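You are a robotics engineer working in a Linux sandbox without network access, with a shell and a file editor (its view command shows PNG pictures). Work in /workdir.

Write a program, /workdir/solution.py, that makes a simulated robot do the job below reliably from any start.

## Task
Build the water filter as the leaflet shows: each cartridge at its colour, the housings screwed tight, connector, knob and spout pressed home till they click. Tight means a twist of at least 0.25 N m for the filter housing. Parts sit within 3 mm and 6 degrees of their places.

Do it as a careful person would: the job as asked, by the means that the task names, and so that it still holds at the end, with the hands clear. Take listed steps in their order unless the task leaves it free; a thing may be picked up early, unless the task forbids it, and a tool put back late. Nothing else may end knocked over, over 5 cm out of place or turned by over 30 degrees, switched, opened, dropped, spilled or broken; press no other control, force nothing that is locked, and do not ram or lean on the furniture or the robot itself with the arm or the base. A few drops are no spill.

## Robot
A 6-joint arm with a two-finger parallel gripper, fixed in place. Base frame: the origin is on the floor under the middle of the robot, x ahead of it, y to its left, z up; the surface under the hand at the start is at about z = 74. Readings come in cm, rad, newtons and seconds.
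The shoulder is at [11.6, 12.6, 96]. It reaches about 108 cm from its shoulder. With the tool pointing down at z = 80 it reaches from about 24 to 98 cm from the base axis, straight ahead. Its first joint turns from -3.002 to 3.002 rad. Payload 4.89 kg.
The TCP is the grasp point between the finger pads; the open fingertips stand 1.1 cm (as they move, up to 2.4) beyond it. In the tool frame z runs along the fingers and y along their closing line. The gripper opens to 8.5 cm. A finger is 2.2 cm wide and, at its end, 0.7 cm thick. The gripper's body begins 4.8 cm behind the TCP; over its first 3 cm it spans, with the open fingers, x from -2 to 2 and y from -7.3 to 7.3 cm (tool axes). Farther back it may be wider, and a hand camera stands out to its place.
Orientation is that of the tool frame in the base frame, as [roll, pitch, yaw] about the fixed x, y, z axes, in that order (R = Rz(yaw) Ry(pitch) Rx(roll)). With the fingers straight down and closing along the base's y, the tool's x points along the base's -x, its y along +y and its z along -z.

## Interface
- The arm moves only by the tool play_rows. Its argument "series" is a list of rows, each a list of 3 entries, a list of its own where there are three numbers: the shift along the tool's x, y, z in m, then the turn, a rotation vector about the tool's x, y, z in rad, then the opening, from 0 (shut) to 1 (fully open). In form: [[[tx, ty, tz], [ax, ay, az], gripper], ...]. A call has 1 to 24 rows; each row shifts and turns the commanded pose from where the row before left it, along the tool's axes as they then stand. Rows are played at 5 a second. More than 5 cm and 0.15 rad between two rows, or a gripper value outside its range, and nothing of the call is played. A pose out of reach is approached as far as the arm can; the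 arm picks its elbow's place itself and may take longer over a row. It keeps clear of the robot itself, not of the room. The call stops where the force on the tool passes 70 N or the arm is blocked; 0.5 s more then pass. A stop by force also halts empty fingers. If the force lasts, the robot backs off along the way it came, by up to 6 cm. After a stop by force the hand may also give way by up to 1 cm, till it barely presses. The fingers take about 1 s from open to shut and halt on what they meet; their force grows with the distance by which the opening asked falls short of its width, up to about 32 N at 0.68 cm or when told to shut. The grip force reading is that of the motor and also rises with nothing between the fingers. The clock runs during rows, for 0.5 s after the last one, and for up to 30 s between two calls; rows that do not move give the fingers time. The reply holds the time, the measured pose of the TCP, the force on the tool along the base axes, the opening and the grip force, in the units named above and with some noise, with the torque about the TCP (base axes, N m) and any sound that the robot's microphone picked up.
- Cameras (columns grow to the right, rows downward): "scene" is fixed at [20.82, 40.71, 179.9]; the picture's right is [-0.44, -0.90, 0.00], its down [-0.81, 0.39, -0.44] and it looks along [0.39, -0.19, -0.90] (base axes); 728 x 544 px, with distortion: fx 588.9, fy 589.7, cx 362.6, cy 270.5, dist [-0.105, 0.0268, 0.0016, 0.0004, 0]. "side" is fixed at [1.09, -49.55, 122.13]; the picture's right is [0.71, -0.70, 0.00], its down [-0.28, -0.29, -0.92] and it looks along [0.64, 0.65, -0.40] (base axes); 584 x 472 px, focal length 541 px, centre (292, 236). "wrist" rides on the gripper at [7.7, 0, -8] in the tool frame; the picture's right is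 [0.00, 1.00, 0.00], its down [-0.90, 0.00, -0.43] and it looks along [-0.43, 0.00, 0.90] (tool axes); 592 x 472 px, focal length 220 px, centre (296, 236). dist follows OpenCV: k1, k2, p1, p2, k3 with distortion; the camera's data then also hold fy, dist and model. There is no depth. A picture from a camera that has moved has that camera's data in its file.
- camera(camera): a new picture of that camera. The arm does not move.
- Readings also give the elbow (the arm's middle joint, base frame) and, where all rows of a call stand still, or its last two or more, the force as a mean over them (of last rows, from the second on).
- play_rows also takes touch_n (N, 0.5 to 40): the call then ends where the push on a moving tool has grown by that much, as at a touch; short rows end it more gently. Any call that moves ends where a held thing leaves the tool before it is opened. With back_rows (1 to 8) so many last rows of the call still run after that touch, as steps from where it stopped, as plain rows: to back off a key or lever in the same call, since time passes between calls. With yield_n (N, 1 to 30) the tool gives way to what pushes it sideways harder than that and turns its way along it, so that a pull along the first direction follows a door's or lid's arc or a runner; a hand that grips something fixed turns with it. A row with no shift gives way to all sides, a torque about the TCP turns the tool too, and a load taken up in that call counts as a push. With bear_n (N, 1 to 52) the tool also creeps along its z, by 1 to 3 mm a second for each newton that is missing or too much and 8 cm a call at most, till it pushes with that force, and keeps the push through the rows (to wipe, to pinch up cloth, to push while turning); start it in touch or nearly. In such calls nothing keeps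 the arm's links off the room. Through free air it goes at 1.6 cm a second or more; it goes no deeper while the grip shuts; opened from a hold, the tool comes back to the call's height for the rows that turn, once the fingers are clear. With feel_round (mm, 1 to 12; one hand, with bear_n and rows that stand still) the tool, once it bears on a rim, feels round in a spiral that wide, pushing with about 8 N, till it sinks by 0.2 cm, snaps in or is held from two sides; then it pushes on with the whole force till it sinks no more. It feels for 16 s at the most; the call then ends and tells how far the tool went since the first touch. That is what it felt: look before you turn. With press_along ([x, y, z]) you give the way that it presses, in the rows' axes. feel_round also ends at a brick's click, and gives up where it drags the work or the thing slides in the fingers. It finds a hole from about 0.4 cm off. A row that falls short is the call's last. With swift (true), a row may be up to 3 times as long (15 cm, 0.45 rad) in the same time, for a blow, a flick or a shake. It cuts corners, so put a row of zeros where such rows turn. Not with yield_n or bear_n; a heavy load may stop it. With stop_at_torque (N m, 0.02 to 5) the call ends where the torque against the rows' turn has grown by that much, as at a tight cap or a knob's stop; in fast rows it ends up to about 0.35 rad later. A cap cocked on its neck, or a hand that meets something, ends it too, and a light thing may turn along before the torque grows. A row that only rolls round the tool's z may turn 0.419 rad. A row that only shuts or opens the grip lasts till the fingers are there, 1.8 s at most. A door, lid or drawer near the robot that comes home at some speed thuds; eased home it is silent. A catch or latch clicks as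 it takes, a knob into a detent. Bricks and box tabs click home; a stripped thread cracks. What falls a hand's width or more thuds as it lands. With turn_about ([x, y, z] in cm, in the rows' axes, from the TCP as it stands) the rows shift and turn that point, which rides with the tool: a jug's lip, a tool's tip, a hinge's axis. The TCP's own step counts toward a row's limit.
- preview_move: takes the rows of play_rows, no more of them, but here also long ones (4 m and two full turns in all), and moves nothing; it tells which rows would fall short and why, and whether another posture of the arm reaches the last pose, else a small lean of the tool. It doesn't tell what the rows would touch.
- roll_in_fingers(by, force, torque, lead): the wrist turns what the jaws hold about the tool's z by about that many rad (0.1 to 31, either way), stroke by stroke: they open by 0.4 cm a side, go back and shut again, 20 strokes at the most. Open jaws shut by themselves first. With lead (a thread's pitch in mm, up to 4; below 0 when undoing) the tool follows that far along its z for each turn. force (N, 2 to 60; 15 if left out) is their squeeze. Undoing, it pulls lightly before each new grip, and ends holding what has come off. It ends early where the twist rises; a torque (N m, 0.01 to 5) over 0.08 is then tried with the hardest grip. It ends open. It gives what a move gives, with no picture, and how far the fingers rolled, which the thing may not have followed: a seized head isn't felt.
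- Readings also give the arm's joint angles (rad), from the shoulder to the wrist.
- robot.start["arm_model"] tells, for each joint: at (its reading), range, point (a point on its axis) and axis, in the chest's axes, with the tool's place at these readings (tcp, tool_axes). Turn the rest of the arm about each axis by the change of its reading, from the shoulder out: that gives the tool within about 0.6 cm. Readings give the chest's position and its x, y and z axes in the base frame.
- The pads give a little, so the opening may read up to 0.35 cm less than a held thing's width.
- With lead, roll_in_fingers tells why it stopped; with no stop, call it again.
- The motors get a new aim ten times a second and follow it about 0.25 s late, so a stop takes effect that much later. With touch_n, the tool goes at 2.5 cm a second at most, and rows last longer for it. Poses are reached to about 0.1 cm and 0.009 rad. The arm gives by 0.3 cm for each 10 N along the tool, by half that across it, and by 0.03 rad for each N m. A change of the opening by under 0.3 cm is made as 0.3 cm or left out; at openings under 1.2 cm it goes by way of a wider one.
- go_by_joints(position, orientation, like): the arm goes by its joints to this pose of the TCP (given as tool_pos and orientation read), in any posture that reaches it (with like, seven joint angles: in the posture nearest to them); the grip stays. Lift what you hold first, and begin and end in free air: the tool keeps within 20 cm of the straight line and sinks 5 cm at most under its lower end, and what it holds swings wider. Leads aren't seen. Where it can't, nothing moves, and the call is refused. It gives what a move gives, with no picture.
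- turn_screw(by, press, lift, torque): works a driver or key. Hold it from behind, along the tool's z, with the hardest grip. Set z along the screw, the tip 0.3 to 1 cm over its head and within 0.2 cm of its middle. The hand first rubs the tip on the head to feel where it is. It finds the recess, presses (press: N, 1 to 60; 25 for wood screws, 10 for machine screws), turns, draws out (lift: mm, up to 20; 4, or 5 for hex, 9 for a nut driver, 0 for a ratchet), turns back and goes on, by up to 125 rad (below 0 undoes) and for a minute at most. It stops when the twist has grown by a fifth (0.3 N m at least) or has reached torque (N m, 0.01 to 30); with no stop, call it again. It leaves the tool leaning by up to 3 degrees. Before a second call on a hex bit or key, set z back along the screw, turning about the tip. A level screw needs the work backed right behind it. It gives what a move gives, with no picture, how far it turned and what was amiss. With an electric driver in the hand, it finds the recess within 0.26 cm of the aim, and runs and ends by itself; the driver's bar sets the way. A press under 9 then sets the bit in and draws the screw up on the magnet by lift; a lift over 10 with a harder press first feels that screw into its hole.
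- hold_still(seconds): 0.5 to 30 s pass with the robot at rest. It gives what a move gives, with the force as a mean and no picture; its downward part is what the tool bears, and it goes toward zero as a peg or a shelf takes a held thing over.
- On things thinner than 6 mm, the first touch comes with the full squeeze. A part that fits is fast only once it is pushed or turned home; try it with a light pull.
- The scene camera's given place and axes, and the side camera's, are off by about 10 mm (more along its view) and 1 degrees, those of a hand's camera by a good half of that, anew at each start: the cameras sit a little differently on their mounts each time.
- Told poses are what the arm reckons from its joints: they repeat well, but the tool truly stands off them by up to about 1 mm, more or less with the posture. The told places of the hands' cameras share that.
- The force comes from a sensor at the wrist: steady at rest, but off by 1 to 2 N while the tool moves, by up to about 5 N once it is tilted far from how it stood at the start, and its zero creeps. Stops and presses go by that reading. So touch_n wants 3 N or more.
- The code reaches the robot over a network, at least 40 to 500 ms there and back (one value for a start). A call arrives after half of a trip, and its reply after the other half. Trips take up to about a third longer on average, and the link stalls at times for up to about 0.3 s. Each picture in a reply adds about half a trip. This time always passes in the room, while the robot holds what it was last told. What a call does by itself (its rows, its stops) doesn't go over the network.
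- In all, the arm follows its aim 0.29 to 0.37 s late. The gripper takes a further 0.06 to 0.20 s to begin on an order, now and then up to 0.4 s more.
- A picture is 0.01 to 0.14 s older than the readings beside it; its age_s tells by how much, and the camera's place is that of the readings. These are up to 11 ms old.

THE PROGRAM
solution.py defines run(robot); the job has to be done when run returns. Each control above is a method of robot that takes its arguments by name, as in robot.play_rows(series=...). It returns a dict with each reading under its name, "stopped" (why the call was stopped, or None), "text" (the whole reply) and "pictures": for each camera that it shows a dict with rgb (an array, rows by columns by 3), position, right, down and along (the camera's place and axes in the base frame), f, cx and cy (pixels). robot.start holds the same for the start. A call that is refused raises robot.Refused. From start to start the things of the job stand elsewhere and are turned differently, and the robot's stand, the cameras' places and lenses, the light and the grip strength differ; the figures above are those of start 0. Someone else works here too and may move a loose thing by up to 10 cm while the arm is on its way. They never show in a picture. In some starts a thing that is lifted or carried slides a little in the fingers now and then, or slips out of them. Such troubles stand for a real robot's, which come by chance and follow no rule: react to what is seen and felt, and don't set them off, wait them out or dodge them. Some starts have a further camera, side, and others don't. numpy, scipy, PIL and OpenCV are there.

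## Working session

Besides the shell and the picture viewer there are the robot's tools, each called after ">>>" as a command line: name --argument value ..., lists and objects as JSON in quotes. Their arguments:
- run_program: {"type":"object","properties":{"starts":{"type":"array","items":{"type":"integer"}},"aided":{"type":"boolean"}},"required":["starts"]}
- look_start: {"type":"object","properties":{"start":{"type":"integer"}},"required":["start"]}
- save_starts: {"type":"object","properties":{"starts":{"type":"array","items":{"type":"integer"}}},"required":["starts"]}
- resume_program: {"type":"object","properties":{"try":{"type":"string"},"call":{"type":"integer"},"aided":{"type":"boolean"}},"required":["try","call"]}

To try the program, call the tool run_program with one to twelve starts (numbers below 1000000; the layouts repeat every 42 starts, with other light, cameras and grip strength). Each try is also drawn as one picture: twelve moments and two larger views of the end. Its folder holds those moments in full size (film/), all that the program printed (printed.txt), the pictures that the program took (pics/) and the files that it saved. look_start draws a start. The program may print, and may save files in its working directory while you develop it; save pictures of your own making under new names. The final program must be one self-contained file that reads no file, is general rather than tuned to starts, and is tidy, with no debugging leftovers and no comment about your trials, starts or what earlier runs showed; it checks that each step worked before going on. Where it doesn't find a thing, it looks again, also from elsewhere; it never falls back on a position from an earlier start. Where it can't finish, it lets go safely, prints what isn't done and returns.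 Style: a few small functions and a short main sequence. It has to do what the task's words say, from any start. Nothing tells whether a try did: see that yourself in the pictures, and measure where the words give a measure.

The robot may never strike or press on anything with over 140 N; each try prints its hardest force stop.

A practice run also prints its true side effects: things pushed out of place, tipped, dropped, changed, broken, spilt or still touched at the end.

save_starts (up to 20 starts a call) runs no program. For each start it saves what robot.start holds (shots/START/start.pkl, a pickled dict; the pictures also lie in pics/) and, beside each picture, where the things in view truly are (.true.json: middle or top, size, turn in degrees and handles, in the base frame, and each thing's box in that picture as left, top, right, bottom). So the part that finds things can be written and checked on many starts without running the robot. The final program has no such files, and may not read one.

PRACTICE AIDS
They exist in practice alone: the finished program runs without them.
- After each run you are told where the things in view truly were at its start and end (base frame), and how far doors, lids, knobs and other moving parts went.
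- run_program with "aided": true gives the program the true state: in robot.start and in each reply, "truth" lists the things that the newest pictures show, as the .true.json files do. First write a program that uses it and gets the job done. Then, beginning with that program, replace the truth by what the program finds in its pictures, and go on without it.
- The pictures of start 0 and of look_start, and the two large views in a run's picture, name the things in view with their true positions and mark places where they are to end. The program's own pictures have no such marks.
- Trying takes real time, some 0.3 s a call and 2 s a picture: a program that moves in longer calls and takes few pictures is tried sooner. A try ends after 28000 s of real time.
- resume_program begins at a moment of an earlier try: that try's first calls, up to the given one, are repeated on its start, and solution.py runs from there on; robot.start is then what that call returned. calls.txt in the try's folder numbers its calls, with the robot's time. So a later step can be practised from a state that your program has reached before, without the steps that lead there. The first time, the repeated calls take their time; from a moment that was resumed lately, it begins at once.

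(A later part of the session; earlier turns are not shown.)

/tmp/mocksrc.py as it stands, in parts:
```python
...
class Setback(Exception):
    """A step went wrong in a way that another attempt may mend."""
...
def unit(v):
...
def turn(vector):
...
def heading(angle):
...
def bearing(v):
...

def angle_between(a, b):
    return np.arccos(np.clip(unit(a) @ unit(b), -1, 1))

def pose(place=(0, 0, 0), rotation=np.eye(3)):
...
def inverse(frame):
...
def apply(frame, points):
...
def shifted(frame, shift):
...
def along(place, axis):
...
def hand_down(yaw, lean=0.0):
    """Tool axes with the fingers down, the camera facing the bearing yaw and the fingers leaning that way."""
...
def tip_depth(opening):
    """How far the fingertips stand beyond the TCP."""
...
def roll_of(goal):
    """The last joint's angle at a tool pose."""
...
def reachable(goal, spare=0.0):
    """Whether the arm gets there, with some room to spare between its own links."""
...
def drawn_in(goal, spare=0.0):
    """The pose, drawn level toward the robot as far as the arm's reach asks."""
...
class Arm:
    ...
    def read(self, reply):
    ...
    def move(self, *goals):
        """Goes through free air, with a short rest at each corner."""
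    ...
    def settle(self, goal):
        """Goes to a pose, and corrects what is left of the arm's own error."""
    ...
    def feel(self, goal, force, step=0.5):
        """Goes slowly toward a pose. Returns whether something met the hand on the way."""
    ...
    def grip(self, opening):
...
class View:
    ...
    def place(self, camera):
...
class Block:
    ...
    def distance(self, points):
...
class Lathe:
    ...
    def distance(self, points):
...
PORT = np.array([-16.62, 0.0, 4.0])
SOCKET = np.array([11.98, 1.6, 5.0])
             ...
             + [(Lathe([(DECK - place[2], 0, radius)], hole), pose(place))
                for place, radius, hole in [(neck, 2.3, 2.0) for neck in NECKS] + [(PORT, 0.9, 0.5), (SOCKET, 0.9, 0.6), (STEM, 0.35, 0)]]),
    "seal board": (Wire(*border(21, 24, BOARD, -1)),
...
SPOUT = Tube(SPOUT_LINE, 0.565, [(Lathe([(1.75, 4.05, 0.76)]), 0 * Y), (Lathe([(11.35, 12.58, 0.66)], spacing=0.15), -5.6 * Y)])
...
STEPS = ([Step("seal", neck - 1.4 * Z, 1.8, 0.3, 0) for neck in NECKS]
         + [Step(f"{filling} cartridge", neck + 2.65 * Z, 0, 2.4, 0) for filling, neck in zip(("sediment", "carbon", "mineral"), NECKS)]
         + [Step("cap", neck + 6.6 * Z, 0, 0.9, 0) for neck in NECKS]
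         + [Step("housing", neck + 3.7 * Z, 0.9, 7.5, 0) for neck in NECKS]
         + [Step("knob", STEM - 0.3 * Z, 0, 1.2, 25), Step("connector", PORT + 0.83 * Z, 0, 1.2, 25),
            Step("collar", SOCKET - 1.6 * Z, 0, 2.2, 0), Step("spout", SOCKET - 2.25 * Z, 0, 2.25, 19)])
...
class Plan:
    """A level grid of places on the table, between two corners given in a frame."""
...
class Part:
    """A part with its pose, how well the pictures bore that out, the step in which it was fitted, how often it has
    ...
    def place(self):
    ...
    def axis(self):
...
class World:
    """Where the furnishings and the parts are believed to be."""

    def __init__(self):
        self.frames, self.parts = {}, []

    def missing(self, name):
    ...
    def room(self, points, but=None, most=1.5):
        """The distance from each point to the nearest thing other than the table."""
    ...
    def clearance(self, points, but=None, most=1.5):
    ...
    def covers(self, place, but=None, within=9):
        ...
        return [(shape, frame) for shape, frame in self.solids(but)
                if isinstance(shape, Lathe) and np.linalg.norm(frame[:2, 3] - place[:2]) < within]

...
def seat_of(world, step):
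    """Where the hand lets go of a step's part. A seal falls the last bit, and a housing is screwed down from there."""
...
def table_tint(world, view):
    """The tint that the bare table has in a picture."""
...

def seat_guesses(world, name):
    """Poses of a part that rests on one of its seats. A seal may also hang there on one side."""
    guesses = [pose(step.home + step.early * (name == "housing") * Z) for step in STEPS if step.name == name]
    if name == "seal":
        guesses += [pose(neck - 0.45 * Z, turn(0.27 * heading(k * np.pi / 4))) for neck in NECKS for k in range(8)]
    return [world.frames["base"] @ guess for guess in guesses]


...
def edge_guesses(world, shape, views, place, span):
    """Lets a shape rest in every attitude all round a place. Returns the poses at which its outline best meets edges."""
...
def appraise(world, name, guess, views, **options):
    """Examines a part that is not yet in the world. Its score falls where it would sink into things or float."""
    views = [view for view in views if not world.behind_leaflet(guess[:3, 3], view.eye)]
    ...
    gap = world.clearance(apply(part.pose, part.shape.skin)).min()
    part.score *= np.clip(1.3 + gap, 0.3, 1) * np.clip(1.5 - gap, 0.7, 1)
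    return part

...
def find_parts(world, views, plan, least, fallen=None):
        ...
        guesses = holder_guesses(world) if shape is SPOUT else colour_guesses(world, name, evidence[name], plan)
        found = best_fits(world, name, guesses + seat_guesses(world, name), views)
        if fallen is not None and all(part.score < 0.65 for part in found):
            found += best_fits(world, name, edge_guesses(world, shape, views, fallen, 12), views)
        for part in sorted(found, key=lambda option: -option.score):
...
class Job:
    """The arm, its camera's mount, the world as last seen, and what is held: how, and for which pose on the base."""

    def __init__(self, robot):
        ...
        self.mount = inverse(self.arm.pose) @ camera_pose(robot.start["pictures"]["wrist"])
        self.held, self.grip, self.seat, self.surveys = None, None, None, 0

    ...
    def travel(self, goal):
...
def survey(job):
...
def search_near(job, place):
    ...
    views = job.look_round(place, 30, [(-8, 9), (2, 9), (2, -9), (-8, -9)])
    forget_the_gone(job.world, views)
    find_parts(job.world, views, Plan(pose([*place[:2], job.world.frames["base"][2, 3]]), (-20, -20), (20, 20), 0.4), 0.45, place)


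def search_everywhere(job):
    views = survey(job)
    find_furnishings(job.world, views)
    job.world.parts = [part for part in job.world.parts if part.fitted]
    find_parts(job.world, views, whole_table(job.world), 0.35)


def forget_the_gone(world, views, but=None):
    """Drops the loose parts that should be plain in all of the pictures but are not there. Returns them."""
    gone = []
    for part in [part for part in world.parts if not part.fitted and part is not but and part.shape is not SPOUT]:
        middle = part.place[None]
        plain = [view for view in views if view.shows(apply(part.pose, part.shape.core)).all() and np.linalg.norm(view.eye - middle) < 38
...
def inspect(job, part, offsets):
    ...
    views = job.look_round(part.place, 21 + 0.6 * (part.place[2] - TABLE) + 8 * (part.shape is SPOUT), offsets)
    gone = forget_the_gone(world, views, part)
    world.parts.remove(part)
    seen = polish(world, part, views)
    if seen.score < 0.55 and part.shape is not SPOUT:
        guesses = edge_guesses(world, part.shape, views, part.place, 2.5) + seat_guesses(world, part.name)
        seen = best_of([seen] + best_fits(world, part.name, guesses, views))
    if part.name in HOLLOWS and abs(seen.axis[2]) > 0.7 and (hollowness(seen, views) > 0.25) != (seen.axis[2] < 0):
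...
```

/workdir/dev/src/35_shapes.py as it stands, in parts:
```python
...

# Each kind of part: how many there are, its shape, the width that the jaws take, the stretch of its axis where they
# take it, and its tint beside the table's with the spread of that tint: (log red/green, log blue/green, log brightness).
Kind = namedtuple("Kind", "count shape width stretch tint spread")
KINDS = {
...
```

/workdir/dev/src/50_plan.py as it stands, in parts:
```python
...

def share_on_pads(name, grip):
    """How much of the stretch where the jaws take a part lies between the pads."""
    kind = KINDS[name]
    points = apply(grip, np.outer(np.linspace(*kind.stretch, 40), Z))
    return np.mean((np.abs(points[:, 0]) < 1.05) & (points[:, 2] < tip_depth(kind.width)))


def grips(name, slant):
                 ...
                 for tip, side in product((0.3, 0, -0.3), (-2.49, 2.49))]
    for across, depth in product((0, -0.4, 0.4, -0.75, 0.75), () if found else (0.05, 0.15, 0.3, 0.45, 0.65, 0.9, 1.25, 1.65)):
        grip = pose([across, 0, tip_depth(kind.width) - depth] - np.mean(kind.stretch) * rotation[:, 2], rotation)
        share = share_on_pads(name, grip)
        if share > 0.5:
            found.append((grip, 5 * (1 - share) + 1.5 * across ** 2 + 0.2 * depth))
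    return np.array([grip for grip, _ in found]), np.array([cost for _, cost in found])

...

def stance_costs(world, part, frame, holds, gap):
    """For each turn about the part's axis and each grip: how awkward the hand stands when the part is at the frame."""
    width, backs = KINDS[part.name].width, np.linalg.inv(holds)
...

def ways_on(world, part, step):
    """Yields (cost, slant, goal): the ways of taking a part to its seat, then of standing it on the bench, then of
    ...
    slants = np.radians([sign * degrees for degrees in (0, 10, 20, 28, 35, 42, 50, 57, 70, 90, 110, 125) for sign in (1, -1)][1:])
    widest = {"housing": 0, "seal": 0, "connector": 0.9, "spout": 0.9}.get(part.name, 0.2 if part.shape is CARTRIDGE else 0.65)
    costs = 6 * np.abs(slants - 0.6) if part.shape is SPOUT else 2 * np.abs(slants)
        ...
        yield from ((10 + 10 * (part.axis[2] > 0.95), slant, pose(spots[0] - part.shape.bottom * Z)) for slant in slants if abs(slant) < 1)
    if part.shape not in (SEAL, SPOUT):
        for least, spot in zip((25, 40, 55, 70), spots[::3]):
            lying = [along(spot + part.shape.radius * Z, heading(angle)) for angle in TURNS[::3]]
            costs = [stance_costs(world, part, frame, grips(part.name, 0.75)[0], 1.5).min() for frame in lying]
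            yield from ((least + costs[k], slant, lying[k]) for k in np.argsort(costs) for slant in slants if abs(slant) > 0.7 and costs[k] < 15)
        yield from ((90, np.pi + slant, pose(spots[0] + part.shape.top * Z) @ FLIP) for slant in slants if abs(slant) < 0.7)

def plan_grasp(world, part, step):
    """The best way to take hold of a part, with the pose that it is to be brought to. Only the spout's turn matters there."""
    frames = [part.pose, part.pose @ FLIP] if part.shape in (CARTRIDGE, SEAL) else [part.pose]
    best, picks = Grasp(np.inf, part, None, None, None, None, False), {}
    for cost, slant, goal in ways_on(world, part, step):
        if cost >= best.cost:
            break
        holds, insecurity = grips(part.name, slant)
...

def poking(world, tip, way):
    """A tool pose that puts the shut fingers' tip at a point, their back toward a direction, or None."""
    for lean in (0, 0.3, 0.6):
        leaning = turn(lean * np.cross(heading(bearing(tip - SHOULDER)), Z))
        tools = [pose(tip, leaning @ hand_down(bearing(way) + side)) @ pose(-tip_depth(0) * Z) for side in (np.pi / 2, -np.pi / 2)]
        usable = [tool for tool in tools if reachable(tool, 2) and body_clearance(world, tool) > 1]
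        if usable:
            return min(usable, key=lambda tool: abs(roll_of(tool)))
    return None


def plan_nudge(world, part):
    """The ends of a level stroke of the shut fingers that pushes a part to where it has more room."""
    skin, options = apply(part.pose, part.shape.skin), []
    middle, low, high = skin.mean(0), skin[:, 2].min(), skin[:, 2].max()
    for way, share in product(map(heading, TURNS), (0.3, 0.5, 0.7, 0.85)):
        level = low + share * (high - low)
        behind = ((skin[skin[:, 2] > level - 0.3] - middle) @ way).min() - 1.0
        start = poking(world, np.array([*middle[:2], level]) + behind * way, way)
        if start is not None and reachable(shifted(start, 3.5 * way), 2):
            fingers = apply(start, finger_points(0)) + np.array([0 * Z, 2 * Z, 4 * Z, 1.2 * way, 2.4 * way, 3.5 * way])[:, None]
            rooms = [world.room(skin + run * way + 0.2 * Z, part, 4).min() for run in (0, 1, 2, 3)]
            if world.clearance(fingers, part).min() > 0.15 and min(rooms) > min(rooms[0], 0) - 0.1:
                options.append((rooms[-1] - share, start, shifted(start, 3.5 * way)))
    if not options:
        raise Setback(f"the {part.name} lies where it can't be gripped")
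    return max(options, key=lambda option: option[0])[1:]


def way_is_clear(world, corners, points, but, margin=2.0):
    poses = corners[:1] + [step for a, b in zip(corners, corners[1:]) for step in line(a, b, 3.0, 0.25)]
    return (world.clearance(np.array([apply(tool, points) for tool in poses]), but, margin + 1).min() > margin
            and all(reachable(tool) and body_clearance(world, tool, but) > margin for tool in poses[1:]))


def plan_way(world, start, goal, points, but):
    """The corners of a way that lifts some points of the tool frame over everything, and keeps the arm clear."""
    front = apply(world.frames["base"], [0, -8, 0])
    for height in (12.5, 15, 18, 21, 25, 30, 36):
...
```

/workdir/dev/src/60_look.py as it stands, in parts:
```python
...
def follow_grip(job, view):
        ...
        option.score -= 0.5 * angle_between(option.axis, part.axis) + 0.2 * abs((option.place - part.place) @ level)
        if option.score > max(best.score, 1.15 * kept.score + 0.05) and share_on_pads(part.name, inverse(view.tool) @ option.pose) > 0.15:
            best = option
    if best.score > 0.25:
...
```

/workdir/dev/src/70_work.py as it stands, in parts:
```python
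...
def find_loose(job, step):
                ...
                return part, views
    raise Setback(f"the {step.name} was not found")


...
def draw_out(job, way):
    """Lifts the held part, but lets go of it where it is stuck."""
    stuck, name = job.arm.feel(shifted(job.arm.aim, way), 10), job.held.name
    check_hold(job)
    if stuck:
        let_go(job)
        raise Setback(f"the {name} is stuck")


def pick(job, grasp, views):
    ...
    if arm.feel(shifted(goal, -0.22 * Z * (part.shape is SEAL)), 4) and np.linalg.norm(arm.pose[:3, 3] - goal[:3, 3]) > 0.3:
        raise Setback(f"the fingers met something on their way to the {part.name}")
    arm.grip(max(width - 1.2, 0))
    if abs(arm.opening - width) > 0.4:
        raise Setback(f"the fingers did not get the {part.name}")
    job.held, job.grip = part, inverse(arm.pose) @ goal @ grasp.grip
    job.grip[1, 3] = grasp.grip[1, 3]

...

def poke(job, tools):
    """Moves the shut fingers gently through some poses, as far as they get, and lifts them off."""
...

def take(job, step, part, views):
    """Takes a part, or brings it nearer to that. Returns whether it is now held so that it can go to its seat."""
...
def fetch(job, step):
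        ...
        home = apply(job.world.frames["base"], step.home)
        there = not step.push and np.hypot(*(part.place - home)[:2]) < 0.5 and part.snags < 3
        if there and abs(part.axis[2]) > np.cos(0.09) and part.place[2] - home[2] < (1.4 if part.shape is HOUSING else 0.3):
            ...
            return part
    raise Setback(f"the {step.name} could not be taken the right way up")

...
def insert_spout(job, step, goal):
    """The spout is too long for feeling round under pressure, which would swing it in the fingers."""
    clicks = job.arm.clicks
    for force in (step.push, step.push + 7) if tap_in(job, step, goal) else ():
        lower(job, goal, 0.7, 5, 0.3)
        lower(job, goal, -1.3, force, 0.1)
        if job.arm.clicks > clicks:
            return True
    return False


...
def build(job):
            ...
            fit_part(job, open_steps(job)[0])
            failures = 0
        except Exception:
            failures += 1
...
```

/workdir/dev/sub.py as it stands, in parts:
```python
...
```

View /workdir/pics/a.png

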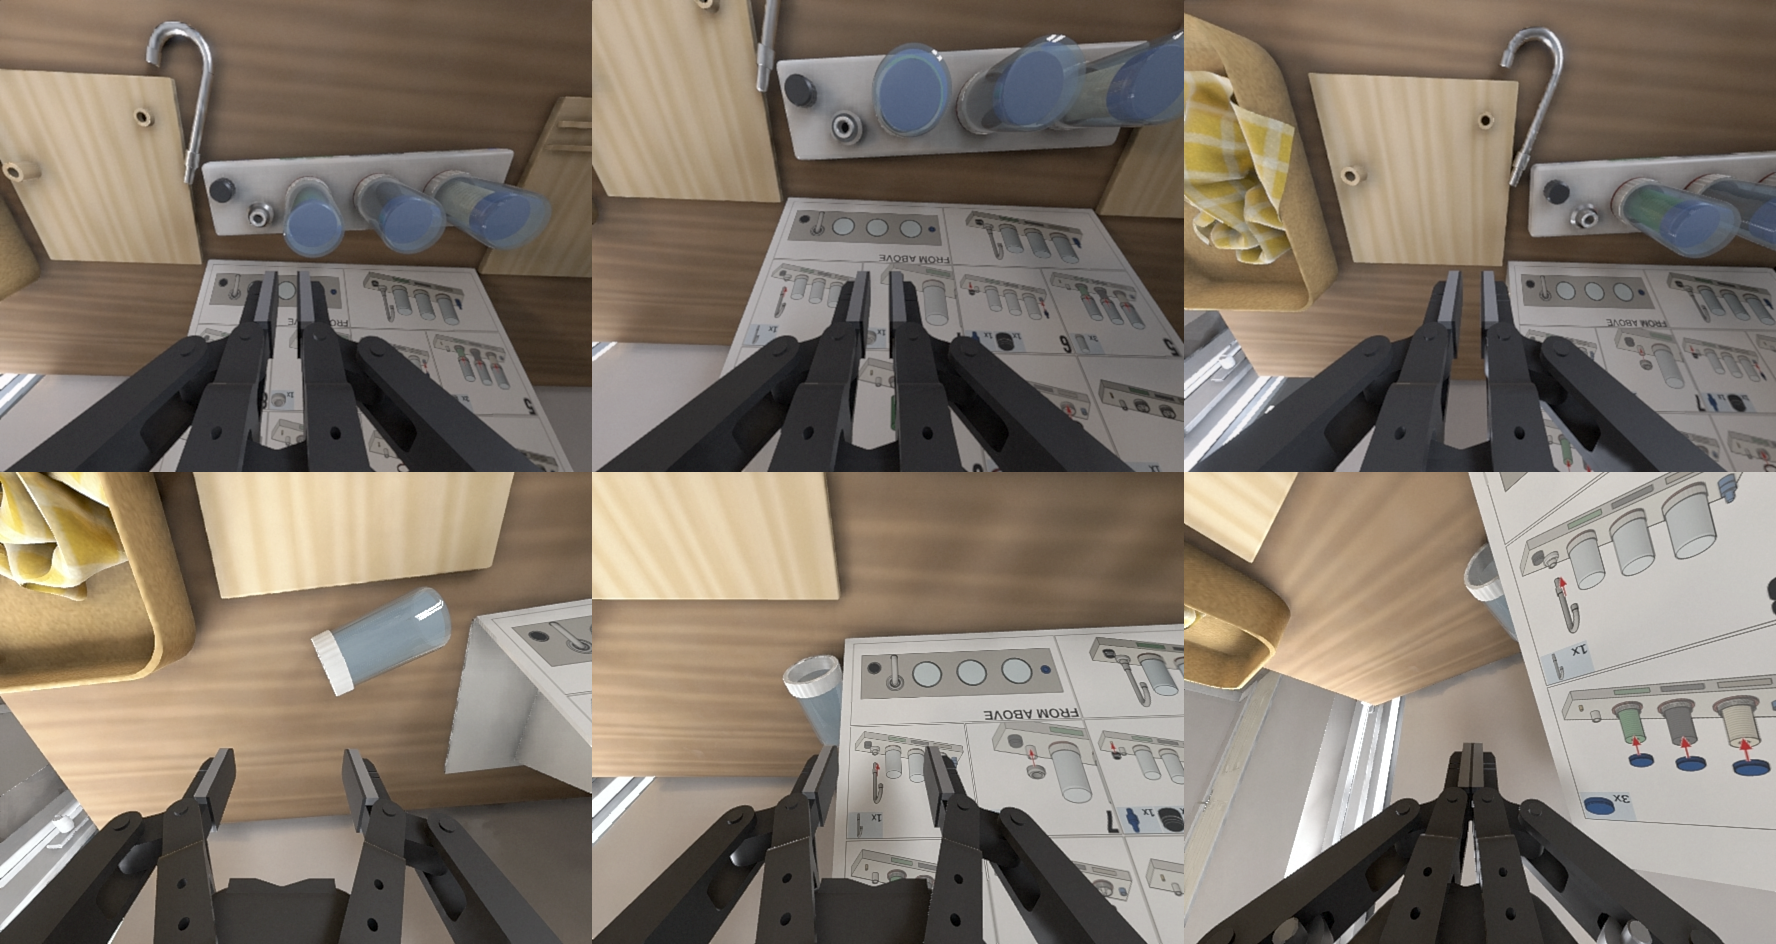

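```bash
cd /workdir/dev; mkdir -p old; cp -r src old/src_ctx8a
cat > e1.py <<'E'
from sub import sub
sub('sha','(PORT, 0.9, 0.5), (SOCKET','(PORT, 0.9, 0), (SOCKET')
sub('wor','''    """Where the furnishings and the parts are believed to be."""

    def __init__(self):
        self.frames, self.parts = {}, []
''','''    """Where the furnishings and the parts are believed to be, and where the fingers have reached for a part in vain."""

    def __init__(self):
        self.frames, self.parts, self.misses = {}, [], []
''')
sub('wor','''    """Examines a part that is not yet in the world. Its score falls where it would sink into things or float."""''',
'''    """Examines a part that is not yet in the world. Its score falls where it would sink into things or float, and where
    the fingers have missed it before."""''')
sub('wor','''    part.score *= np.clip(1.3 + gap, 0.3, 1) * np.clip(1.5 - gap, 0.7, 1)
''','''    misses = sum(missed == name and np.linalg.norm(place - part.place) < 2.5 for missed, place in world.misses)
    part.score *= np.clip(1.3 + gap, 0.3, 1) * np.clip(1.5 - gap, 0.7, 1) * 0.75 ** misses
''')
sub('wor','''def seat_guesses(world, name):
    """Poses of a part that rests on one of its seats. A seal may also hang there on one side."""
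    guesses = [pose(step.home + step.early * (name == "housing") * Z) for step in STEPS if step.name == name]
''','''def seat_guesses(world, name, place, span):
    """Poses of a part that rests loosely on one of its seats near a place. A seal may also hang there on one side."""
    guesses = [pose(step.home + step.early * (name == "housing") * Z) for step in STEPS if step.name == name and not step.push]
''')
sub('wor','''    return [world.frames["base"] @ guess for guess in guesses]
''','''    return [guess for guess in world.frames["base"] @ np.reshape(guesses, (-1, 4, 4)) if level_distance(guess[:3, 3], place) < span]
''')
sub('wor','''guesses + seat_guesses(world, name), views)''','''guesses + seat_guesses(world, name, plan.frame[:3, 3], 20), views)''')
sub('wor','''edge_guesses(world, shape, views, fallen, 12)''','''edge_guesses(world, shape, views, fallen, 15)''')
sub('wor','''np.linalg.norm(frame[:2, 3] - place[:2]) < within''','''level_distance(frame[:3, 3], place) < within''')
sub('geo','''def angle_between(''','''def level_distance(a, b):
    return np.linalg.norm((a - b)[..., :2], axis=-1)


def angle_between(''')
sub('loo','''    """The arm, its camera's mount, the world as last seen, and what is held: how, and for which pose on the base."""
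''','''    """The arm, its camera's mount, the world as last seen, what is held (how, and for which pose on the base), and where
    lost parts have been looked for."""
''')
sub('loo','''self.held, self.grip, self.seat, self.surveys = None, None, None, 0''','''self.held, self.grip, self.seat = None, None, None
        self.surveys, self.searched = 0, []''')
sub('loo','''    forget_the_gone(job.world, views)
    find_parts(''','''    job.searched.append(place)
    forget_the_gone(job.world, views, [part for part in job.world.parts if level_distance(part.place, place) < 14])
    find_parts(''')
sub('loo','''def search_everywhere(job):
    views = survey(job)
    find_furnishings(job.world, views)
    job.world.parts = [part for part in job.world.parts if part.fitted]
    find_parts(job.world, views, whole_table(job.world), 0.35)


def forget_the_gone(world, views, but=None):
    """Drops the loose parts that should be plain in all of the pictures but are not there. Returns them."""
    gone = []
    for part in [part for part in world.parts if not part.fitted and part is not but and part.shape is not SPOUT]:
''','''def search_everywhere(job, name):
    """Takes stock of the loose parts anew. Then combs some of the table closely, outward from where a part was lost."""
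    world, views = job.world, survey(job)
    find_furnishings(world, views)
    world.parts = [part for part in world.parts if part.fitted]
    find_parts(world, views, whole_table(world), 0.35)
    spots = apply(world.frames["base"], [[x, y, 0] for x in range(-52, 45, 16) for y in (-22, 0, 22)])
    for _ in range(3):
        if not any(part.name == name and not part.fitted for part in world.parts):
            distances = [level_distance(spots, place) for place in job.searched or [world.frames["base"][:3, 3]]]
            search_near(job, spots[np.argmin(distances[0] + 20 * np.maximum(17 - np.array(distances), 0).sum(0))])


def forget_the_gone(world, views, parts):
    """Drops those of some loose parts that should be plain in the pictures but are not there. Returns them."""
    gone = []
    for part in [part for part in parts if not part.fitted and part.shape is not SPOUT]:
''')
sub('loo','''    gone = forget_the_gone(world, views, part)
''','''    gone = forget_the_gone(world, views, [other for other in world.parts if other is not part])
''')
sub('loo','''seat_guesses(world, part.name)
''','''seat_guesses(world, part.name, part.place, 4)
''')
E
python3 e1.py; cat mock.py | head -80; cat x3.py
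```

```text
"""kinematic mock: tests planning and control flow on known worlds"""
import sys,glob,pickle,os,time
SRC=''.join(open(f).read() for f in sorted(glob.glob('/workdir/dev/src/*.py')))
open('/tmp/mocksrc.py','w').write(SRC); exec(compile(SRC,'/tmp/mocksrc.py','exec'))
np.set_printoptions(suppress=True,precision=2,linewidth=170)
class Refused(Exception): pass
class Mock:
    Refused=Refused
    def __init__(s):
        s.p=pose([55,-7,109],hand_down(0)); s.w=8.5; s.t=0; s.job=None; s.calls=0; s.pics=0; s.twist=0; s.width=0; s.minclear=(9,0)
        s.start=s.reply(); c=s.p@pose([7.7,0,-8],np.array([[0,1,0],[-.9,0,-.43],[-.43,0,.9]]).T)
        s.start['pictures']={'wrist':dict(position=c[:3,3],right=c[:3,0],down=c[:3,1],along=c[:3,2])}
    def reply(s,stop=None,text=''):
        return dict(t=s.t,tool_pos=s.p[:3,3].tolist(),orientation=Rotation.from_matrix(s.p[:3,:3]).as_euler('xyz').tolist(),opening=s.w,text=text,stopped=stop,wrist_torque=[0,0,max(0,(s.twist-19)*7) if s.w<5.5 else 0],contact_force=[0,0,0])
    def play_rows(s,series,**k):
        s.calls+=1; s.t+=.8
        assert 1<=len(series)<=24
        for sh,ro,g in series:
            assert np.linalg.norm(sh)<=.05 and 0<=g<=1
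            assert np.linalg.norm(ro)<=.15 or (np.linalg.norm(ro[:2])<1e-6 and np.linalg.norm(sh)<1e-6 and abs(ro[2])<=.419),(sh,ro)
            s.p=s.p@pose(np.array(sh)*100,turn(ro)); s.t+=max(.2,np.linalg.norm(sh)*40*('touch_n' in k))
            if overreach(s.p)>0.5 or abs(roll_of(s.p))>3.0: print('   OUT OF REACH',overreach(s.p),roll_of(s.p),[f.name for f in __import__('traceback').extract_stack()[-6:-1]])
            if 'touch_n' in k and s.job.held:
                low=apply(s.p@s.job.grip,s.job.held.shape.outline(100*X)[0])[:,2].min()-s.job.world.frames['base'][2,3]
                if low<0: s.p[2,3]-=low; return s.reply('touch')
            w=g*8.5
            if w<s.width<=s.w+.01: w=s.width
            s.t+=abs(w-s.w)/8; s.w=w
            if 'bear_n' in k and 'feel_round' not in k:
                s.twist+=ro[2]; s.p[2,3]-=ro[2]*.3/6.283
                if s.twist>19.02 and 'stop_at_torque' in k: return s.reply('twist')
        if k.get('touch_n',0)>15: return s.reply('touch','heard: snap')
        if 'feel_round' in k:
            s.p[2,3]-=short_of(s.job,GOAL[0]); s.t+=5; return s.reply(None,'heard: snap')
        return s.reply()
class FV:
    def __init__(s,job): s.tool=job.arm.pose; s.eye=(s.tool@job.mount)[:3,3]
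def snap(job):
    job.robot.pics+=1; job.robot.t+=.4
    if job.held: job.held.pose=job.arm.pose@job.grip
    return FV(job)
Job.snap=snap
examine=lambda name,guess,*a,**k:Part(name,guess,.9)
polish=lambda w,p,v:Part(p.name,p.pose,.9)
hollowness=lambda p,v:1.0*(p.axis[2]<0)
follow_base=lambda *a,**k:True
follow_grip=lambda *a,**k:None
forget_the_gone=lambda *a,**k:[]
find_wire=lambda *a,**k:(pose(),1)
GOAL=[0]; NOTE=[]
def wrap(name,pre):
    f=globals()[name]
    def g(*a,**k):
        pre(*a,**k)
        try: return f(*a,**k)
        except Setback as e:
            if not getattr(e,'told',0): e.told=1; print('   SETBACK',name,CUR[0],e,flush=True); NS[0]+=1
            if NS[0]>2: raise KeyboardInterrupt
            raise
    globals()[name]=g
CUR=['']; NS=[0]
def prepick(job,g,v):
    job.robot.width=KINDS[g.part.name].width; job.robot.twist=0
    sl=np.degrees(np.arctan2(g.grip[0,2],-g.grip[2,2])); ln=np.degrees(angle_between(g.tool[:3,2],-Z))
    if not g.seats or g.cost>4 or g.part.name=='spout': NOTE.append(f"{g.part.name[:4]}:{'seat' if g.seats else 'up' if g.goal[2,2]>.5 else 'lie'} c{g.cost:.0f} b{sl:.0f} l{ln:.0f}{'n' if g.gap<1 else ''}")
wrap('pick',prepick); wrap('insert',lambda job,st,goal,sp:GOAL.__setitem__(0,goal))
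wrap('insert_spout',lambda job,st,goal:GOAL.__setitem__(0,goal))
for n in ('inspect','line_up','set_down','confirm','find_loose','nudge'): wrap(n,lambda *a,**k:0)
wrap('fit_part',lambda job,st:CUR.__setitem__(0,st.name))
_pg=plan_grasp
def plan_grasp(w,p,st):
    t=time.time(); g=_pg(w,p,st)
    NOTE.append(f'({time.time()-t:.0f}s {g.cost:.0f})') if time.time()-t>6 or g.tool is None else 0
    return g
def load(s):
    w=World(); w.frames,P=pickle.load(open(f'/workdir/dev/worlds/{s}.pkl','rb')); w.parts=[Part(*p) for p in P]; return w
def prefit(job):
    only=os.environ.get('ONLY')
    for st in STEPS if only else ():
        if st.name.split()[-1] not in only.split(','):

ALL=list(STEPS); STEPS[:]=ALL[-2:]
_build=build
def build(job):
    _build(job)
    for name in ('cap','knob'):
        st=[s for s in ALL if s.name==name][0]
        try:
            part=loose_parts(job,st)[0]; part.pose=part.pose@FLIP
            globals()['loose_parts']=lambda job,step,part=part:[part] if part in job.world.parts else _lp(job,step)
            fetch(job,st); put_aside(job); TAG[0]='flip'; part.pose=part.pose@FLIP
            inspect(job,part)
        except Setback as e:
            print(name,e); recover(job,1)
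        globals()['loose_parts']=_lp
_lp=loose_parts
```

```bash
cd /workdir/dev; cat > e2.py <<'E'
from sub import sub
import re
s=open('src/50_plan.py').read()
a=s.index('def poking('); b=s.index('def way_is_clear(')
s=s[:a]+'''def poking(world, tip, way):
    """Yields tool poses that put the shut fingers' tip at a point and their back toward a direction, upright ones first."""
    for lean in [0 * Z] + [size * heading(angle) for size in (0.3, 0.6) for angle in TURNS[::3]]:
        tools = [pose(tip, turn(lean) @ hand_down(bearing(way) + side)) @ pose(-tip_depth(0) * Z) for side in (np.pi / 2, -np.pi / 2)]
        yield from (tool for tool in sorted(tools, key=lambda tool: abs(roll_of(tool)))
                    if reachable(tool, 2) and reachable(shifted(tool, 3 * Z)) and body_clearance(world, tool) > 1)


def nudges(world, part):
    """Yields (merit, fingertip, direction, whether it is on top) for pushing or dragging a part to where the hand has room."""
    skin, dice = apply(part.pose, part.shape.skin), np.random.default_rng(part.snags)
    low, high = skin[:, 2].min(), skin[:, 2].max()
    middle = np.array([*skin.mean(0)[:2], high])
    front = heading(bearing(bench(world, part)[0] - middle))
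    for way in map(heading, TURNS):
        rooms = [world.room(skin + run * way + 0.2 * Z, part).min() for run in (0, 1, 2, 3)]
        if min(rooms) > min(rooms[0], 0) - 0.1:
            merit = 0.5 * world.room(middle + 3 * way + [Z, 8 * Z], part, 7).mean() + way @ front + dice.normal(0, 0.08 * part.snags)
            yield merit - 1.6, skin[skin[:, 2] > high - 0.15].mean(0) - 0.2 * Z, way, True
            for share in (0.3, 0.5, 0.7, 0.85):
                depth = (1 - share) * (high - low)
                behind = ((skin[skin[:, 2] > high - depth - 0.3] - middle) @ way).min() - 1.1
                yield merit - share, middle + behind * way - depth * Z, way, False


def plan_nudge(world, part):
    """The start and the stroke of the best nudge that the hand has room for, or None."""
    for _, tip, way, on_top in sorted(nudges(world, part), key=lambda option: -option[0]):
        stroke = 3.5 * way - 0.15 * Z
        for start in poking(world, tip, way):
            fingers = apply(start, finger_points(0)) + np.array([0 * Z, 2 * Z, 4 * Z, stroke / 3, stroke / 1.5, stroke])[:, None]
            if (world.clearance(fingers, part).min() > 0.1 and (on_top or part.shape.distance(apply(inverse(part.pose), fingers[:3])).min() > 0.1)
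                    and reachable(shifted(start, stroke), 2) and body_clearance(world, shifted(start, stroke)) > 1):
                return start, stroke
    return None


'''+s[b:]
open('src/50_plan.py','w').write(s)
sub('pla','''    """The best way to take hold of a part, with the pose that it is to be brought to. Only the spout's turn matters there."""
''','''    """The best way to take hold of a part, with the pose that it is to be brought to. Only the spout's turn matters there.

    Where a part has given trouble, the choice is varied by chance.
    """
    whim = min(part.snags, 3) * np.random.default_rng(part.snags).random((len(TURNS), 1))
''')
sub('pla','stance_costs(world, part, frame, holds, gap)\n','stance_costs(world, part, frame, holds, gap) + whim\n')

sub('wrk','''        search_everywhere(job)
''','''        search_everywhere(job, step.name)
''')
sub('wrk','''    raise Setback(f"the {step.name} was not found")
''','''    del job.world.misses[:1]
    raise Setback(f"the {step.name} was not found")


def missed(job, part, how):
    """Notes that a part could not be had where it was seen. Returns the setback."""
    part.snags += 1
    job.world.misses.append((part.name, part.place))
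    return Setback(f"the {part.name} {how}")
''')
sub('wrk','''    stuck, name = job.arm.feel(shifted(job.arm.aim, way), 10), job.held.name
    check_hold(job)
    if stuck:
        let_go(job)
        raise Setback(f"the {name} is stuck")
''','''    stuck, part = job.arm.feel(shifted(job.arm.aim, way), 10), job.held
    check_hold(job)
    if stuck:
        let_go(job)
        raise missed(job, part, "is stuck")
''')
sub('wrk','''        raise Setback(f"the fingers met something on their way to the {part.name}")''','''        raise missed(job, part, "has something in the way of the fingers")''')
sub('wrk','''        raise Setback(f"the fingers did not get the {part.name}")
    job.held, job.grip = part, inverse(arm.pose) @ goal @ grasp.grip
''','''        raise missed(job, part, "did not come between the fingers")
    job.held, job.grip, job.searched = part, inverse(arm.pose) @ goal @ grasp.grip, []
''')
s=open('src/70_work.py').read()
a=s.index('def poke('); b=s.index('def take(')
s=s[:a]+'''def poke(job, start, *strokes):
    """Lowers the shut fingers to a pose or onto what lies there, makes gentle strokes, and lifts them off."""
    arm = job.arm
    arm.asked = 0.0
    job.travel(drawn_in(shifted(start, HOVER * Z)))
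    arm.settle(shifted(start, 3 * Z))
    arm.feel(start, 4, 0.3)
    for way in strokes:
        if arm.feel(shifted(arm.aim, way), 9, 0.3):
            break
    arm.move(drawn_in(shifted(arm.aim, HOVER * Z)))


def press_seal(job, seal, home):
    """Strokes the high side of a seal down that hangs on the rim of its neck."""
    outward = unit(-seal.axis * np.sign(seal.axis[2]) * [1, 1, 0])
    start = next(poking(job.world, home + 2.3 * outward + 2.2 * Z, outward), None)
    if start is not None:
        poke(job, start, 0.75 * outward - 0.7 * Z, -Z)
    seal.snags += 1


def nudge(job, part):
    """Moves a part on a little that the fingers have no room to grip."""
    plan = plan_nudge(job.world, part)
    if plan is None:
        raise missed(job, part, "lies where it can't be gripped")
    poke(job, *plan)
    part.pose = shifted(part.pose, plan[1] * [0.6, 0.6, 0])


'''+s[b:]
open('src/70_work.py','w').write(s)
sub('wrk','''    raise Setback(f"the {step.name} could not be taken the right way up")''','''    raise missed(job, part, "could not be taken the right way up")''')
sub('wrk','''        there = not step.push and np.hypot(*(part.place - home)[:2]) < 0.5 and part.snags < 3''','''        there = not step.push and level_distance(part.place, home) < 0.5 and part.snags < 3''')
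sub('wrk','''            failures = 0
        except''','''            failures, job.world.misses = 0, []
        except''')
sub('pla','''        stroke = 3.5 * way - 0.15 * Z
''','''        move = 3.5 * way - 0.15 * Z
''')
s=open('src/50_plan.py').read()
s=s.replace('stroke / 3, stroke / 1.5, stroke]','move / 3, move / 1.5, move]').replace('shifted(start, stroke)','shifted(start, move)').replace('return start, stroke','return start, move')
open('src/50_plan.py','w').write(s)
E
python3 e2.py; cat > m63.py <<'E'
from off import *
import time
v=loadr('018_start55',106)[0]; w=worldof(v); B=w.frames['base']
for q in w.parts:
    if q.fitted: q.fitted=STEPS[0]
p=[q for q in w.parts if q.name=='housing' and not q.fitted][0]
for k in range(7):
    p.snags=2+k; t=time.time()
    g=plan_grasp(w,p,STEPS[11]); print('at',apply(inverse(B),p.place),'grasp',g.cost)
    if g.tool is not None: break
    r=plan_nudge(w,p)
    if r is None: print('none'); break
    print(round(time.time()-t),'tip',apply(inverse(B),apply(r[0],tip_depth(0)*Z)),'way',r[1]@B[:3,:3],'point',r[0][:3,2]@B[:3,:3])
    p.pose=shifted(p.pose,r[1]*[.85,.85,0])
V=loadr('018_start18',165,166,167,168); w=worldof(V[0])
for v in V: v.table=table_tint(w,v)
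B=w.frames['base']; place=apply(B,[16.4,-.1,0]); t=time.time()
find_parts(w,V,Plan(pose(place),(-20,-20),(20,20),.4),.45,place); p=w.parts[-1]; print(p.name,p.score,apply(p.pose,[0,-2.8,8]),p.axis,time.time()-t)
sheet([crop(v,[(p.shape,p.pose)]) for v in V],4)
g=plan_grasp(w,p,STEPS[-1]); print(g.cost,g.tool,g.grip)
E
timeout 500 python3 m63.py
```

```text
at [24.676 24.338  2.78 ] grasp inf
3 tip [23.207 30.228  3.982] way [ 0.827 -3.401 -0.148] point [-0.565  0.013 -0.825]
at [25.379 21.447  2.781] grasp 38.47274780748875
spout 0.5563491446742094 [61.863 -2.944 74.946] [-0.951  0.303 -0.057] 37.6497585773468
inf None None
```

```bash
cd /workdir/dev; cat > m64.py <<'E'
from off import *
import time
V=loadr('018_start18',165,166,167,168); w=worldof(V[0])
for v in V: v.table=table_tint(w,v)
B=w.frames['base']; place=apply(B,[16.4,-.1,0])
if not os.path.exists('/tmp/sp18.pkl'):
    find_parts(w,V,Plan(pose(place),(-20,-20),(20,20),.4),.45,place); pickle.dump(w.parts.pop().pose,open('/tmp/sp18.pkl','wb'))
p=Part('spout',pickle.load(open('/tmp/sp18.pkl','rb'))); w.parts.append(p)
print(inverse(B)@p.pose)
for sl in np.radians([35,42,50,57,70,90,-35,-42,-50,-57,-70,-90]):
    holds,ins=grips('spout',sl)
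    for gap in (1.5,.8):
        pk=stance_costs(w,p,p.pose,holds,gap); 
        print(round(np.degrees(sl)),gap,len(holds),'pick',pk.min(1)[::6],end=' | ')
    print('put',stance_costs(w,p,seat_of(w,STEPS[-1]),holds,.8).min(1)[::6])
E
timeout 500 python3 m64.py
```

```text
[[-0.041 -0.923 -0.383 21.09 ]
 [-0.043  0.384 -0.922 -2.418]
 [ 0.998 -0.021 -0.055  1.373]
 [ 0.     0.     0.     1.   ]]
35 1.5 33 pick [inf inf inf inf] | 35 0.8 33 pick [inf inf inf inf] | put [  inf 1.133   inf   inf]
42 1.5 32 pick [inf inf inf inf] | 42 0.8 32 pick [inf inf inf inf] | put [  inf 1.626   inf   inf]
50 1.5 31 pick [inf inf inf inf] | 50 0.8 31 pick [inf inf inf inf] | put [3.459 2.3   2.885   inf]
57 1.5 32 pick [inf inf inf inf] | 57 0.8 32 pick [inf inf inf inf] | put [  inf 2.986 3.631   inf]
70 1.5 34 pick [inf inf inf inf] | 70 0.8 34 pick [inf inf inf inf] | put [inf inf inf inf]
90 1.5 40 pick [inf inf inf inf] | 90 0.8 40 pick [inf inf inf inf] | put [inf inf inf inf]
-35 1.5 33 pick [inf inf inf inf] | -35 0.8 33 pick [inf inf inf inf] | put [  inf 1.113   inf   inf]
-42 1.5 32 pick [inf inf inf inf] | -42 0.8 32 pick [inf inf inf inf] | put [inf inf inf inf]
-50 1.5 31 pick [inf inf inf inf] | -50 0.8 31 pick [inf inf inf inf] | put [2.385   inf 2.515   inf]
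-57 1.5 32 pick [inf inf inf inf] | -57 0.8 32 pick [inf inf inf inf] | put [3.048   inf   inf   inf]
-70 1.5 34 pick [inf inf inf inf] | -70 0.8 34 pick [inf inf inf inf] | put [inf inf inf inf]
-90 1.5 40 pick [0.012   inf   inf   inf] | -90 0.8 40 pick [0.012   inf   inf   inf] | put [inf inf inf inf]
```

View /workdir/pics/a.png

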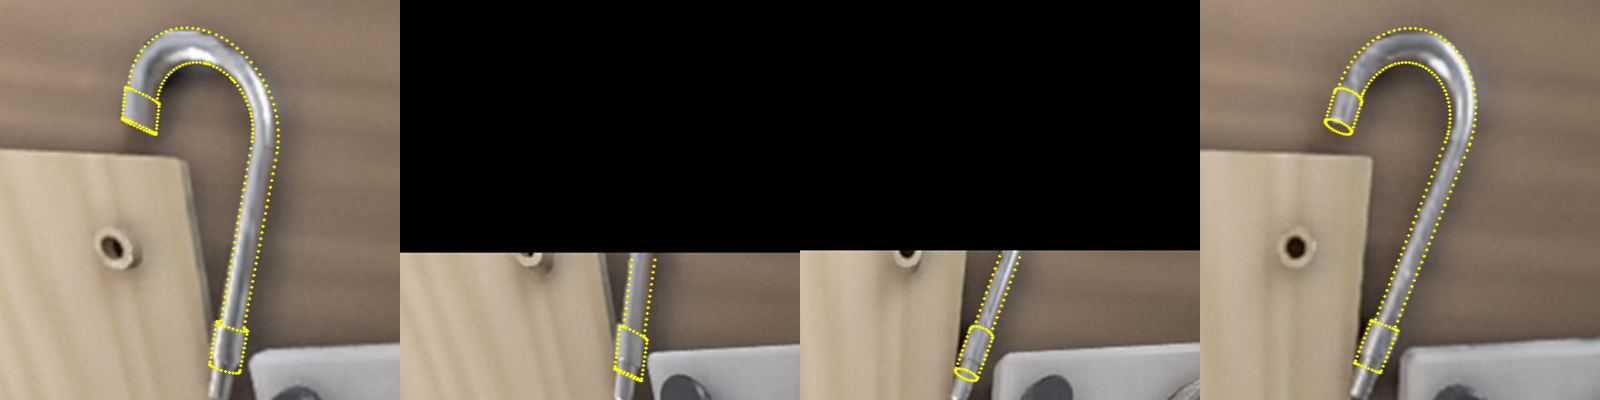

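```bash
cd /workdir/dev; cat > e3.py <<'E'
from sub import sub
sub('pla','''def share_on_pads(name, grip):
    """How much of the stretch where the jaws take a part lies between the pads."""
    kind = KINDS[name]
    points = apply(grip, np.outer(np.linspace(*kind.stretch, 40), Z))
    return np.mean((np.abs(points[:, 0]) < 1.05) & (points[:, 2] < tip_depth(kind.width)))
''','''def share_on_pads(name, grip, stretch):
    """How much of a stretch of a part's axis lies between the pads."""
    points = apply(grip, np.outer(np.linspace(*stretch, 40), Z))
    return np.mean((np.abs(points[:, 0]) < 1.05) & (points[:, 2] < tip_depth(KINDS[name].width)))
''')
sub('pla','''    for across, depth in product((0, -0.4, 0.4, -0.75, 0.75), () if found else (0.05, 0.15, 0.3, 0.45, 0.65, 0.9, 1.25, 1.65)):
        grip = pose([across, 0, tip_depth(kind.width) - depth] - np.mean(kind.stretch) * rotation[:, 2], rotation)
        share = share_on_pads(name, grip)
        if share > 0.5:
            found.append((grip, 5 * (1 - share) + 1.5 * across ** 2 + 0.2 * depth))
''','''    depths = (0.05, 0.15, 0.3, 0.45, 0.65, 0.9, 1.25, 1.65)
    for (rank, stretch), across, depth in product(enumerate(kind.stretches), (0, -0.4, 0.4, -0.75, 0.75), depths):
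        grip = pose([across, 0, tip_depth(kind.width) - depth] - np.mean(stretch) * rotation[:, 2], rotation)
        share = share_on_pads(name, grip, stretch)
        if share > 0.5:
            found.append((grip, 5 * (1 - share) + 1.5 * across ** 2 + 0.2 * depth + 4 * rank))
''')
import re
s=open('src/35_shapes.py').read()
s=re.sub(r'(Kind\(\d, [A-Z]+, [\d.]+, )(\([-\d., ]+\))',r'\1[\2]',s)
s=s.replace('[(11.2, 14.0)]','[(11.2, 14.0), (9.8, 11.3)]').replace('[(-0.2, 0.2)]','[]').replace('width stretch tint','width stretches tint')
s=s.replace('''the width that the jaws take, the stretch of its axis where they
# take it, and its tint''','''the width that the jaws take, the stretches of its axis where they
# take it, and its tint''')
open('src/35_shapes.py','w').write(s)
sub('loo','''        if option.score > max(best.score, 1.15 * kept.score + 0.05) and share_on_pads(part.name, inverse(view.tool) @ option.pose) > 0.15:
''','''        shares = [share_on_pads(part.name, inverse(view.tool) @ option.pose, stretch) for stretch in KINDS[part.name].stretches]
        if option.score > max(best.score, 1.15 * kept.score + 0.05) and max(shares, default=0) > 0.15:
''')
sub('pla','"spout": 0.9}','"spout": 1.0}')
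sub('pla','''    if part.shape not in (SEAL, SPOUT):
        for least, spot in zip((25, 40, 55, 70), spots[::3]):
            lying = [along(spot + part.shape.radius * Z, heading(angle)) for angle in TURNS[::3]]
            costs = [stance_costs(world, part, frame, grips(part.name, 0.75)[0], 1.5).min() for frame in lying]
            yield from ((least + costs[k], slant, lying[k]) for k in np.argsort(costs) for slant in slants if abs(slant) > 0.7 and costs[k] < 15)
        yield from''','''    for least, spot in zip((25, 40, 55, 70), () if part.shape is SEAL else spots[::3]):
        lying = lying_poses(world, part, spot)
        costs = [stance_costs(world, part, frame, grips(part.name, 0.87 if part.shape is SPOUT else 0.75)[0], 1.5).min() for frame in lying]
        yield from ((least + costs[k], slant, lying[k]) for k in np.argsort(costs) for slant in slants if abs(slant) > 0.7 and costs[k] < 15)
    if part.shape not in (SEAL, SPOUT):
        yield from''')
sub('pla','''def ways_on(''','''def lying_poses(world, part, spot):
    """The ways of laying a part on its side at a spot, with the same side up as now."""
    side = pose(part.shape.radius * Z, turn(np.copysign(np.pi / 2, -part.pose[2, 0]) * Y)) @ pose(-part.shape.skin.mean(0))
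    frames = [pose(spot, turn(angle * Z)) @ side for angle in TURNS[::3]]
    return [frame for frame in frames if world.room(apply(frame, part.shape.skin), part).min() > 0.5]


def ways_on(''')
sub('wrk','''    clicks = job.arm.clicks
    for force in (step.push, step.push + 7) if tap_in(job, step, goal) else ():
        lower(job, goal, 0.7, 5, 0.3)
        lower(job, goal, -1.3, force, 0.1)
        if job.arm.clicks > clicks:
            return True
    return False
''','''    clicks, spout = job.arm.clicks, job.held
    if not tap_in(job, step, goal):
        return False
    for force in (step.push, step.push + 7):
        lower(job, goal, 0.7, 5, 0.3)
        lower(job, goal, -1.3, force, 0.1)
        if job.arm.clicks > clicks:
            return True
    let_go(job)
    spout.pose = shifted(goal, 0.4 * Z)
    raise Setback("the spout did not click")
''')
E
python3 e3.py; grep -n "Kind(" src/35_shapes.py | head -12; timeout 300 python3 m64.py | tail -12; cat > m65.py <<'E'
from off import *
import time
V=loadr('018_start18',165); w=worldof(V[0]); B=w.frames['base']
for q in w.parts:
    if q.fitted: q.fitted=STEPS[0]
def show(p):
    t=time.time(); g=plan_grasp(w,p,STEPS[-1])
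    print(round(time.time()-t),'s',round(g.cost,1),*([] if g.tool is None else ['slant',round(np.degrees(np.arctan2(g.grip[0,2],-g.grip[2,2]))),'lean',round(np.degrees(angle_between(g.tool[:3,2],-Z))),g.seats,apply(inverse(g.grip),tip_depth(1.16)*Z)]))
    return g
p=Part('spout',pickle.load(open('/tmp/sp18.pkl','rb'))); w.parts.append(p); show(p)
dice=np.random.default_rng(1)
for k in range(8):
    R=turn(dice.uniform(0,7)*Z)@turn(dice.choice([-1,1])*np.pi/2*Y); c=apply(B,[dice.uniform(10,40),dice.uniform(-30,-22),.6])
    p.pose=pose(c-R@SPOUT.skin.mean(0),R); print(k,end=' '); g=show(p)
    if g.tool is not None and not g.seats: p.pose=g.goal; print('   then',end=' '); show(p)
E
timeout 500 python3 m65.py
```

```text
214:    "housing": Kind(3, HOUSING, 5.3, [(1.2, 4.6)], (-0.30, 0.31, 0.4), (0.08, 0.07, 0.45)),
215:    "sediment cartridge": Kind(1, CARTRIDGE, 3.7, [(0.8, 4.2)], (-0.18, 0.15, 0.75), (0.04, 0.045, 0.35)),
216:    "carbon cartridge": Kind(1, CARTRIDGE, 3.7, [(0.8, 4.2)], (-0.21, 0.32, -0.5), (0.06, 0.06, 0.35)),
217:    "mineral cartridge": Kind(1, CARTRIDGE, 3.7, [(0.8, 4.2)], (-0.73, -0.11, 0.05), (0.17, 0.1, 0.5)),
218:    "cap": Kind(3, CAP, 4.38, [(-0.55, 0.45)], (-0.69, 0.78, -0.05), (0.17, 0.17, 0.5)),
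219:    "seal": Kind(3, SEAL, 0.6, [], (0.58, 0.1, -0.15), (0.2, 0.1, 0.5)),
220:    "knob": Kind(1, KNOB, 2.64, [(-0.85, 0.7)], (-0.23, 0.31, -0.55), (0.06, 0.06, 0.5)),
221:    "connector": Kind(1, CONNECTOR, 1.8, [(-0.8, 0.3)], (-0.6, 0.73, -0.25), (0.17, 0.17, 0.6)),
222:    "collar": Kind(1, COLLAR, 3.3, [(-0.6, 0.05)], (-0.16, 0.21, -0.05), (0.07, 0.07, 0.6)),
223:    "spout": Kind(1, SPOUT, 1.16, [(11.2, 14.0), (9.8, 11.3)], (-0.15, 0.16, 0.2), (0.1, 0.12, 0.7)),
35 1.5 71 pick [inf inf inf inf] | 35 0.8 71 pick [inf inf inf inf] | put [1.534 1.133 1.625   inf]
42 1.5 70 pick [inf inf inf inf] | 42 0.8 70 pick [inf inf inf inf] | put [2.949 1.626 2.158   inf]
50 1.5 69 pick [inf inf inf inf] | 50 0.8 69 pick [inf inf inf inf] | put [  inf 2.3   2.888   inf]
57 1.5 70 pick [inf inf inf inf] | 57 0.8 70 pick [inf inf inf inf] | put [  inf 2.986 3.634   inf]
70 1.5 72 pick [inf inf inf inf] | 70 0.8 72 pick [inf inf inf inf] | put [inf inf inf inf]
90 1.5 80 pick [inf inf inf inf] | 90 0.8 80 pick [inf inf inf inf] | put [inf inf inf inf]
-35 1.5 71 pick [inf inf inf inf] | -35 0.8 71 pick [inf inf inf inf] | put [1.265 1.527 1.396   inf]
-42 1.5 70 pick [inf inf inf inf] | -42 0.8 70 pick [inf inf inf inf] | put [1.738   inf 1.87    inf]
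-50 1.5 69 pick [2.725   inf   inf   inf] | -50 0.8 69 pick [2.725   inf   inf   inf] | put [2.386   inf 2.683   inf]
-57 1.5 70 pick [1.37  inf  inf  inf] | -57 0.8 70 pick [1.37  inf  inf  inf] | put [3.048   inf   inf   inf]
-70 1.5 72 pick [0.497   inf   inf   inf] | -70 0.8 72 pick [0.497   inf   inf   inf] | put [inf inf inf inf]
-90 1.5 80 pick [0.012   inf   inf   inf] | -90 0.8 80 pick [0.012   inf   inf   inf] | put [inf inf inf inf]
2 s 19.9 slant 57 lean 36 True [ 0.092 -0.    10.133]
0 2 s inf
1 2 s inf
2 2 s inf
3 2 s inf
4 3 s inf
5 3 s 13.6 slant -57 lean 33 True [ 0.176 -0.    10.187]
6 2 s inf
7 3 s inf
```

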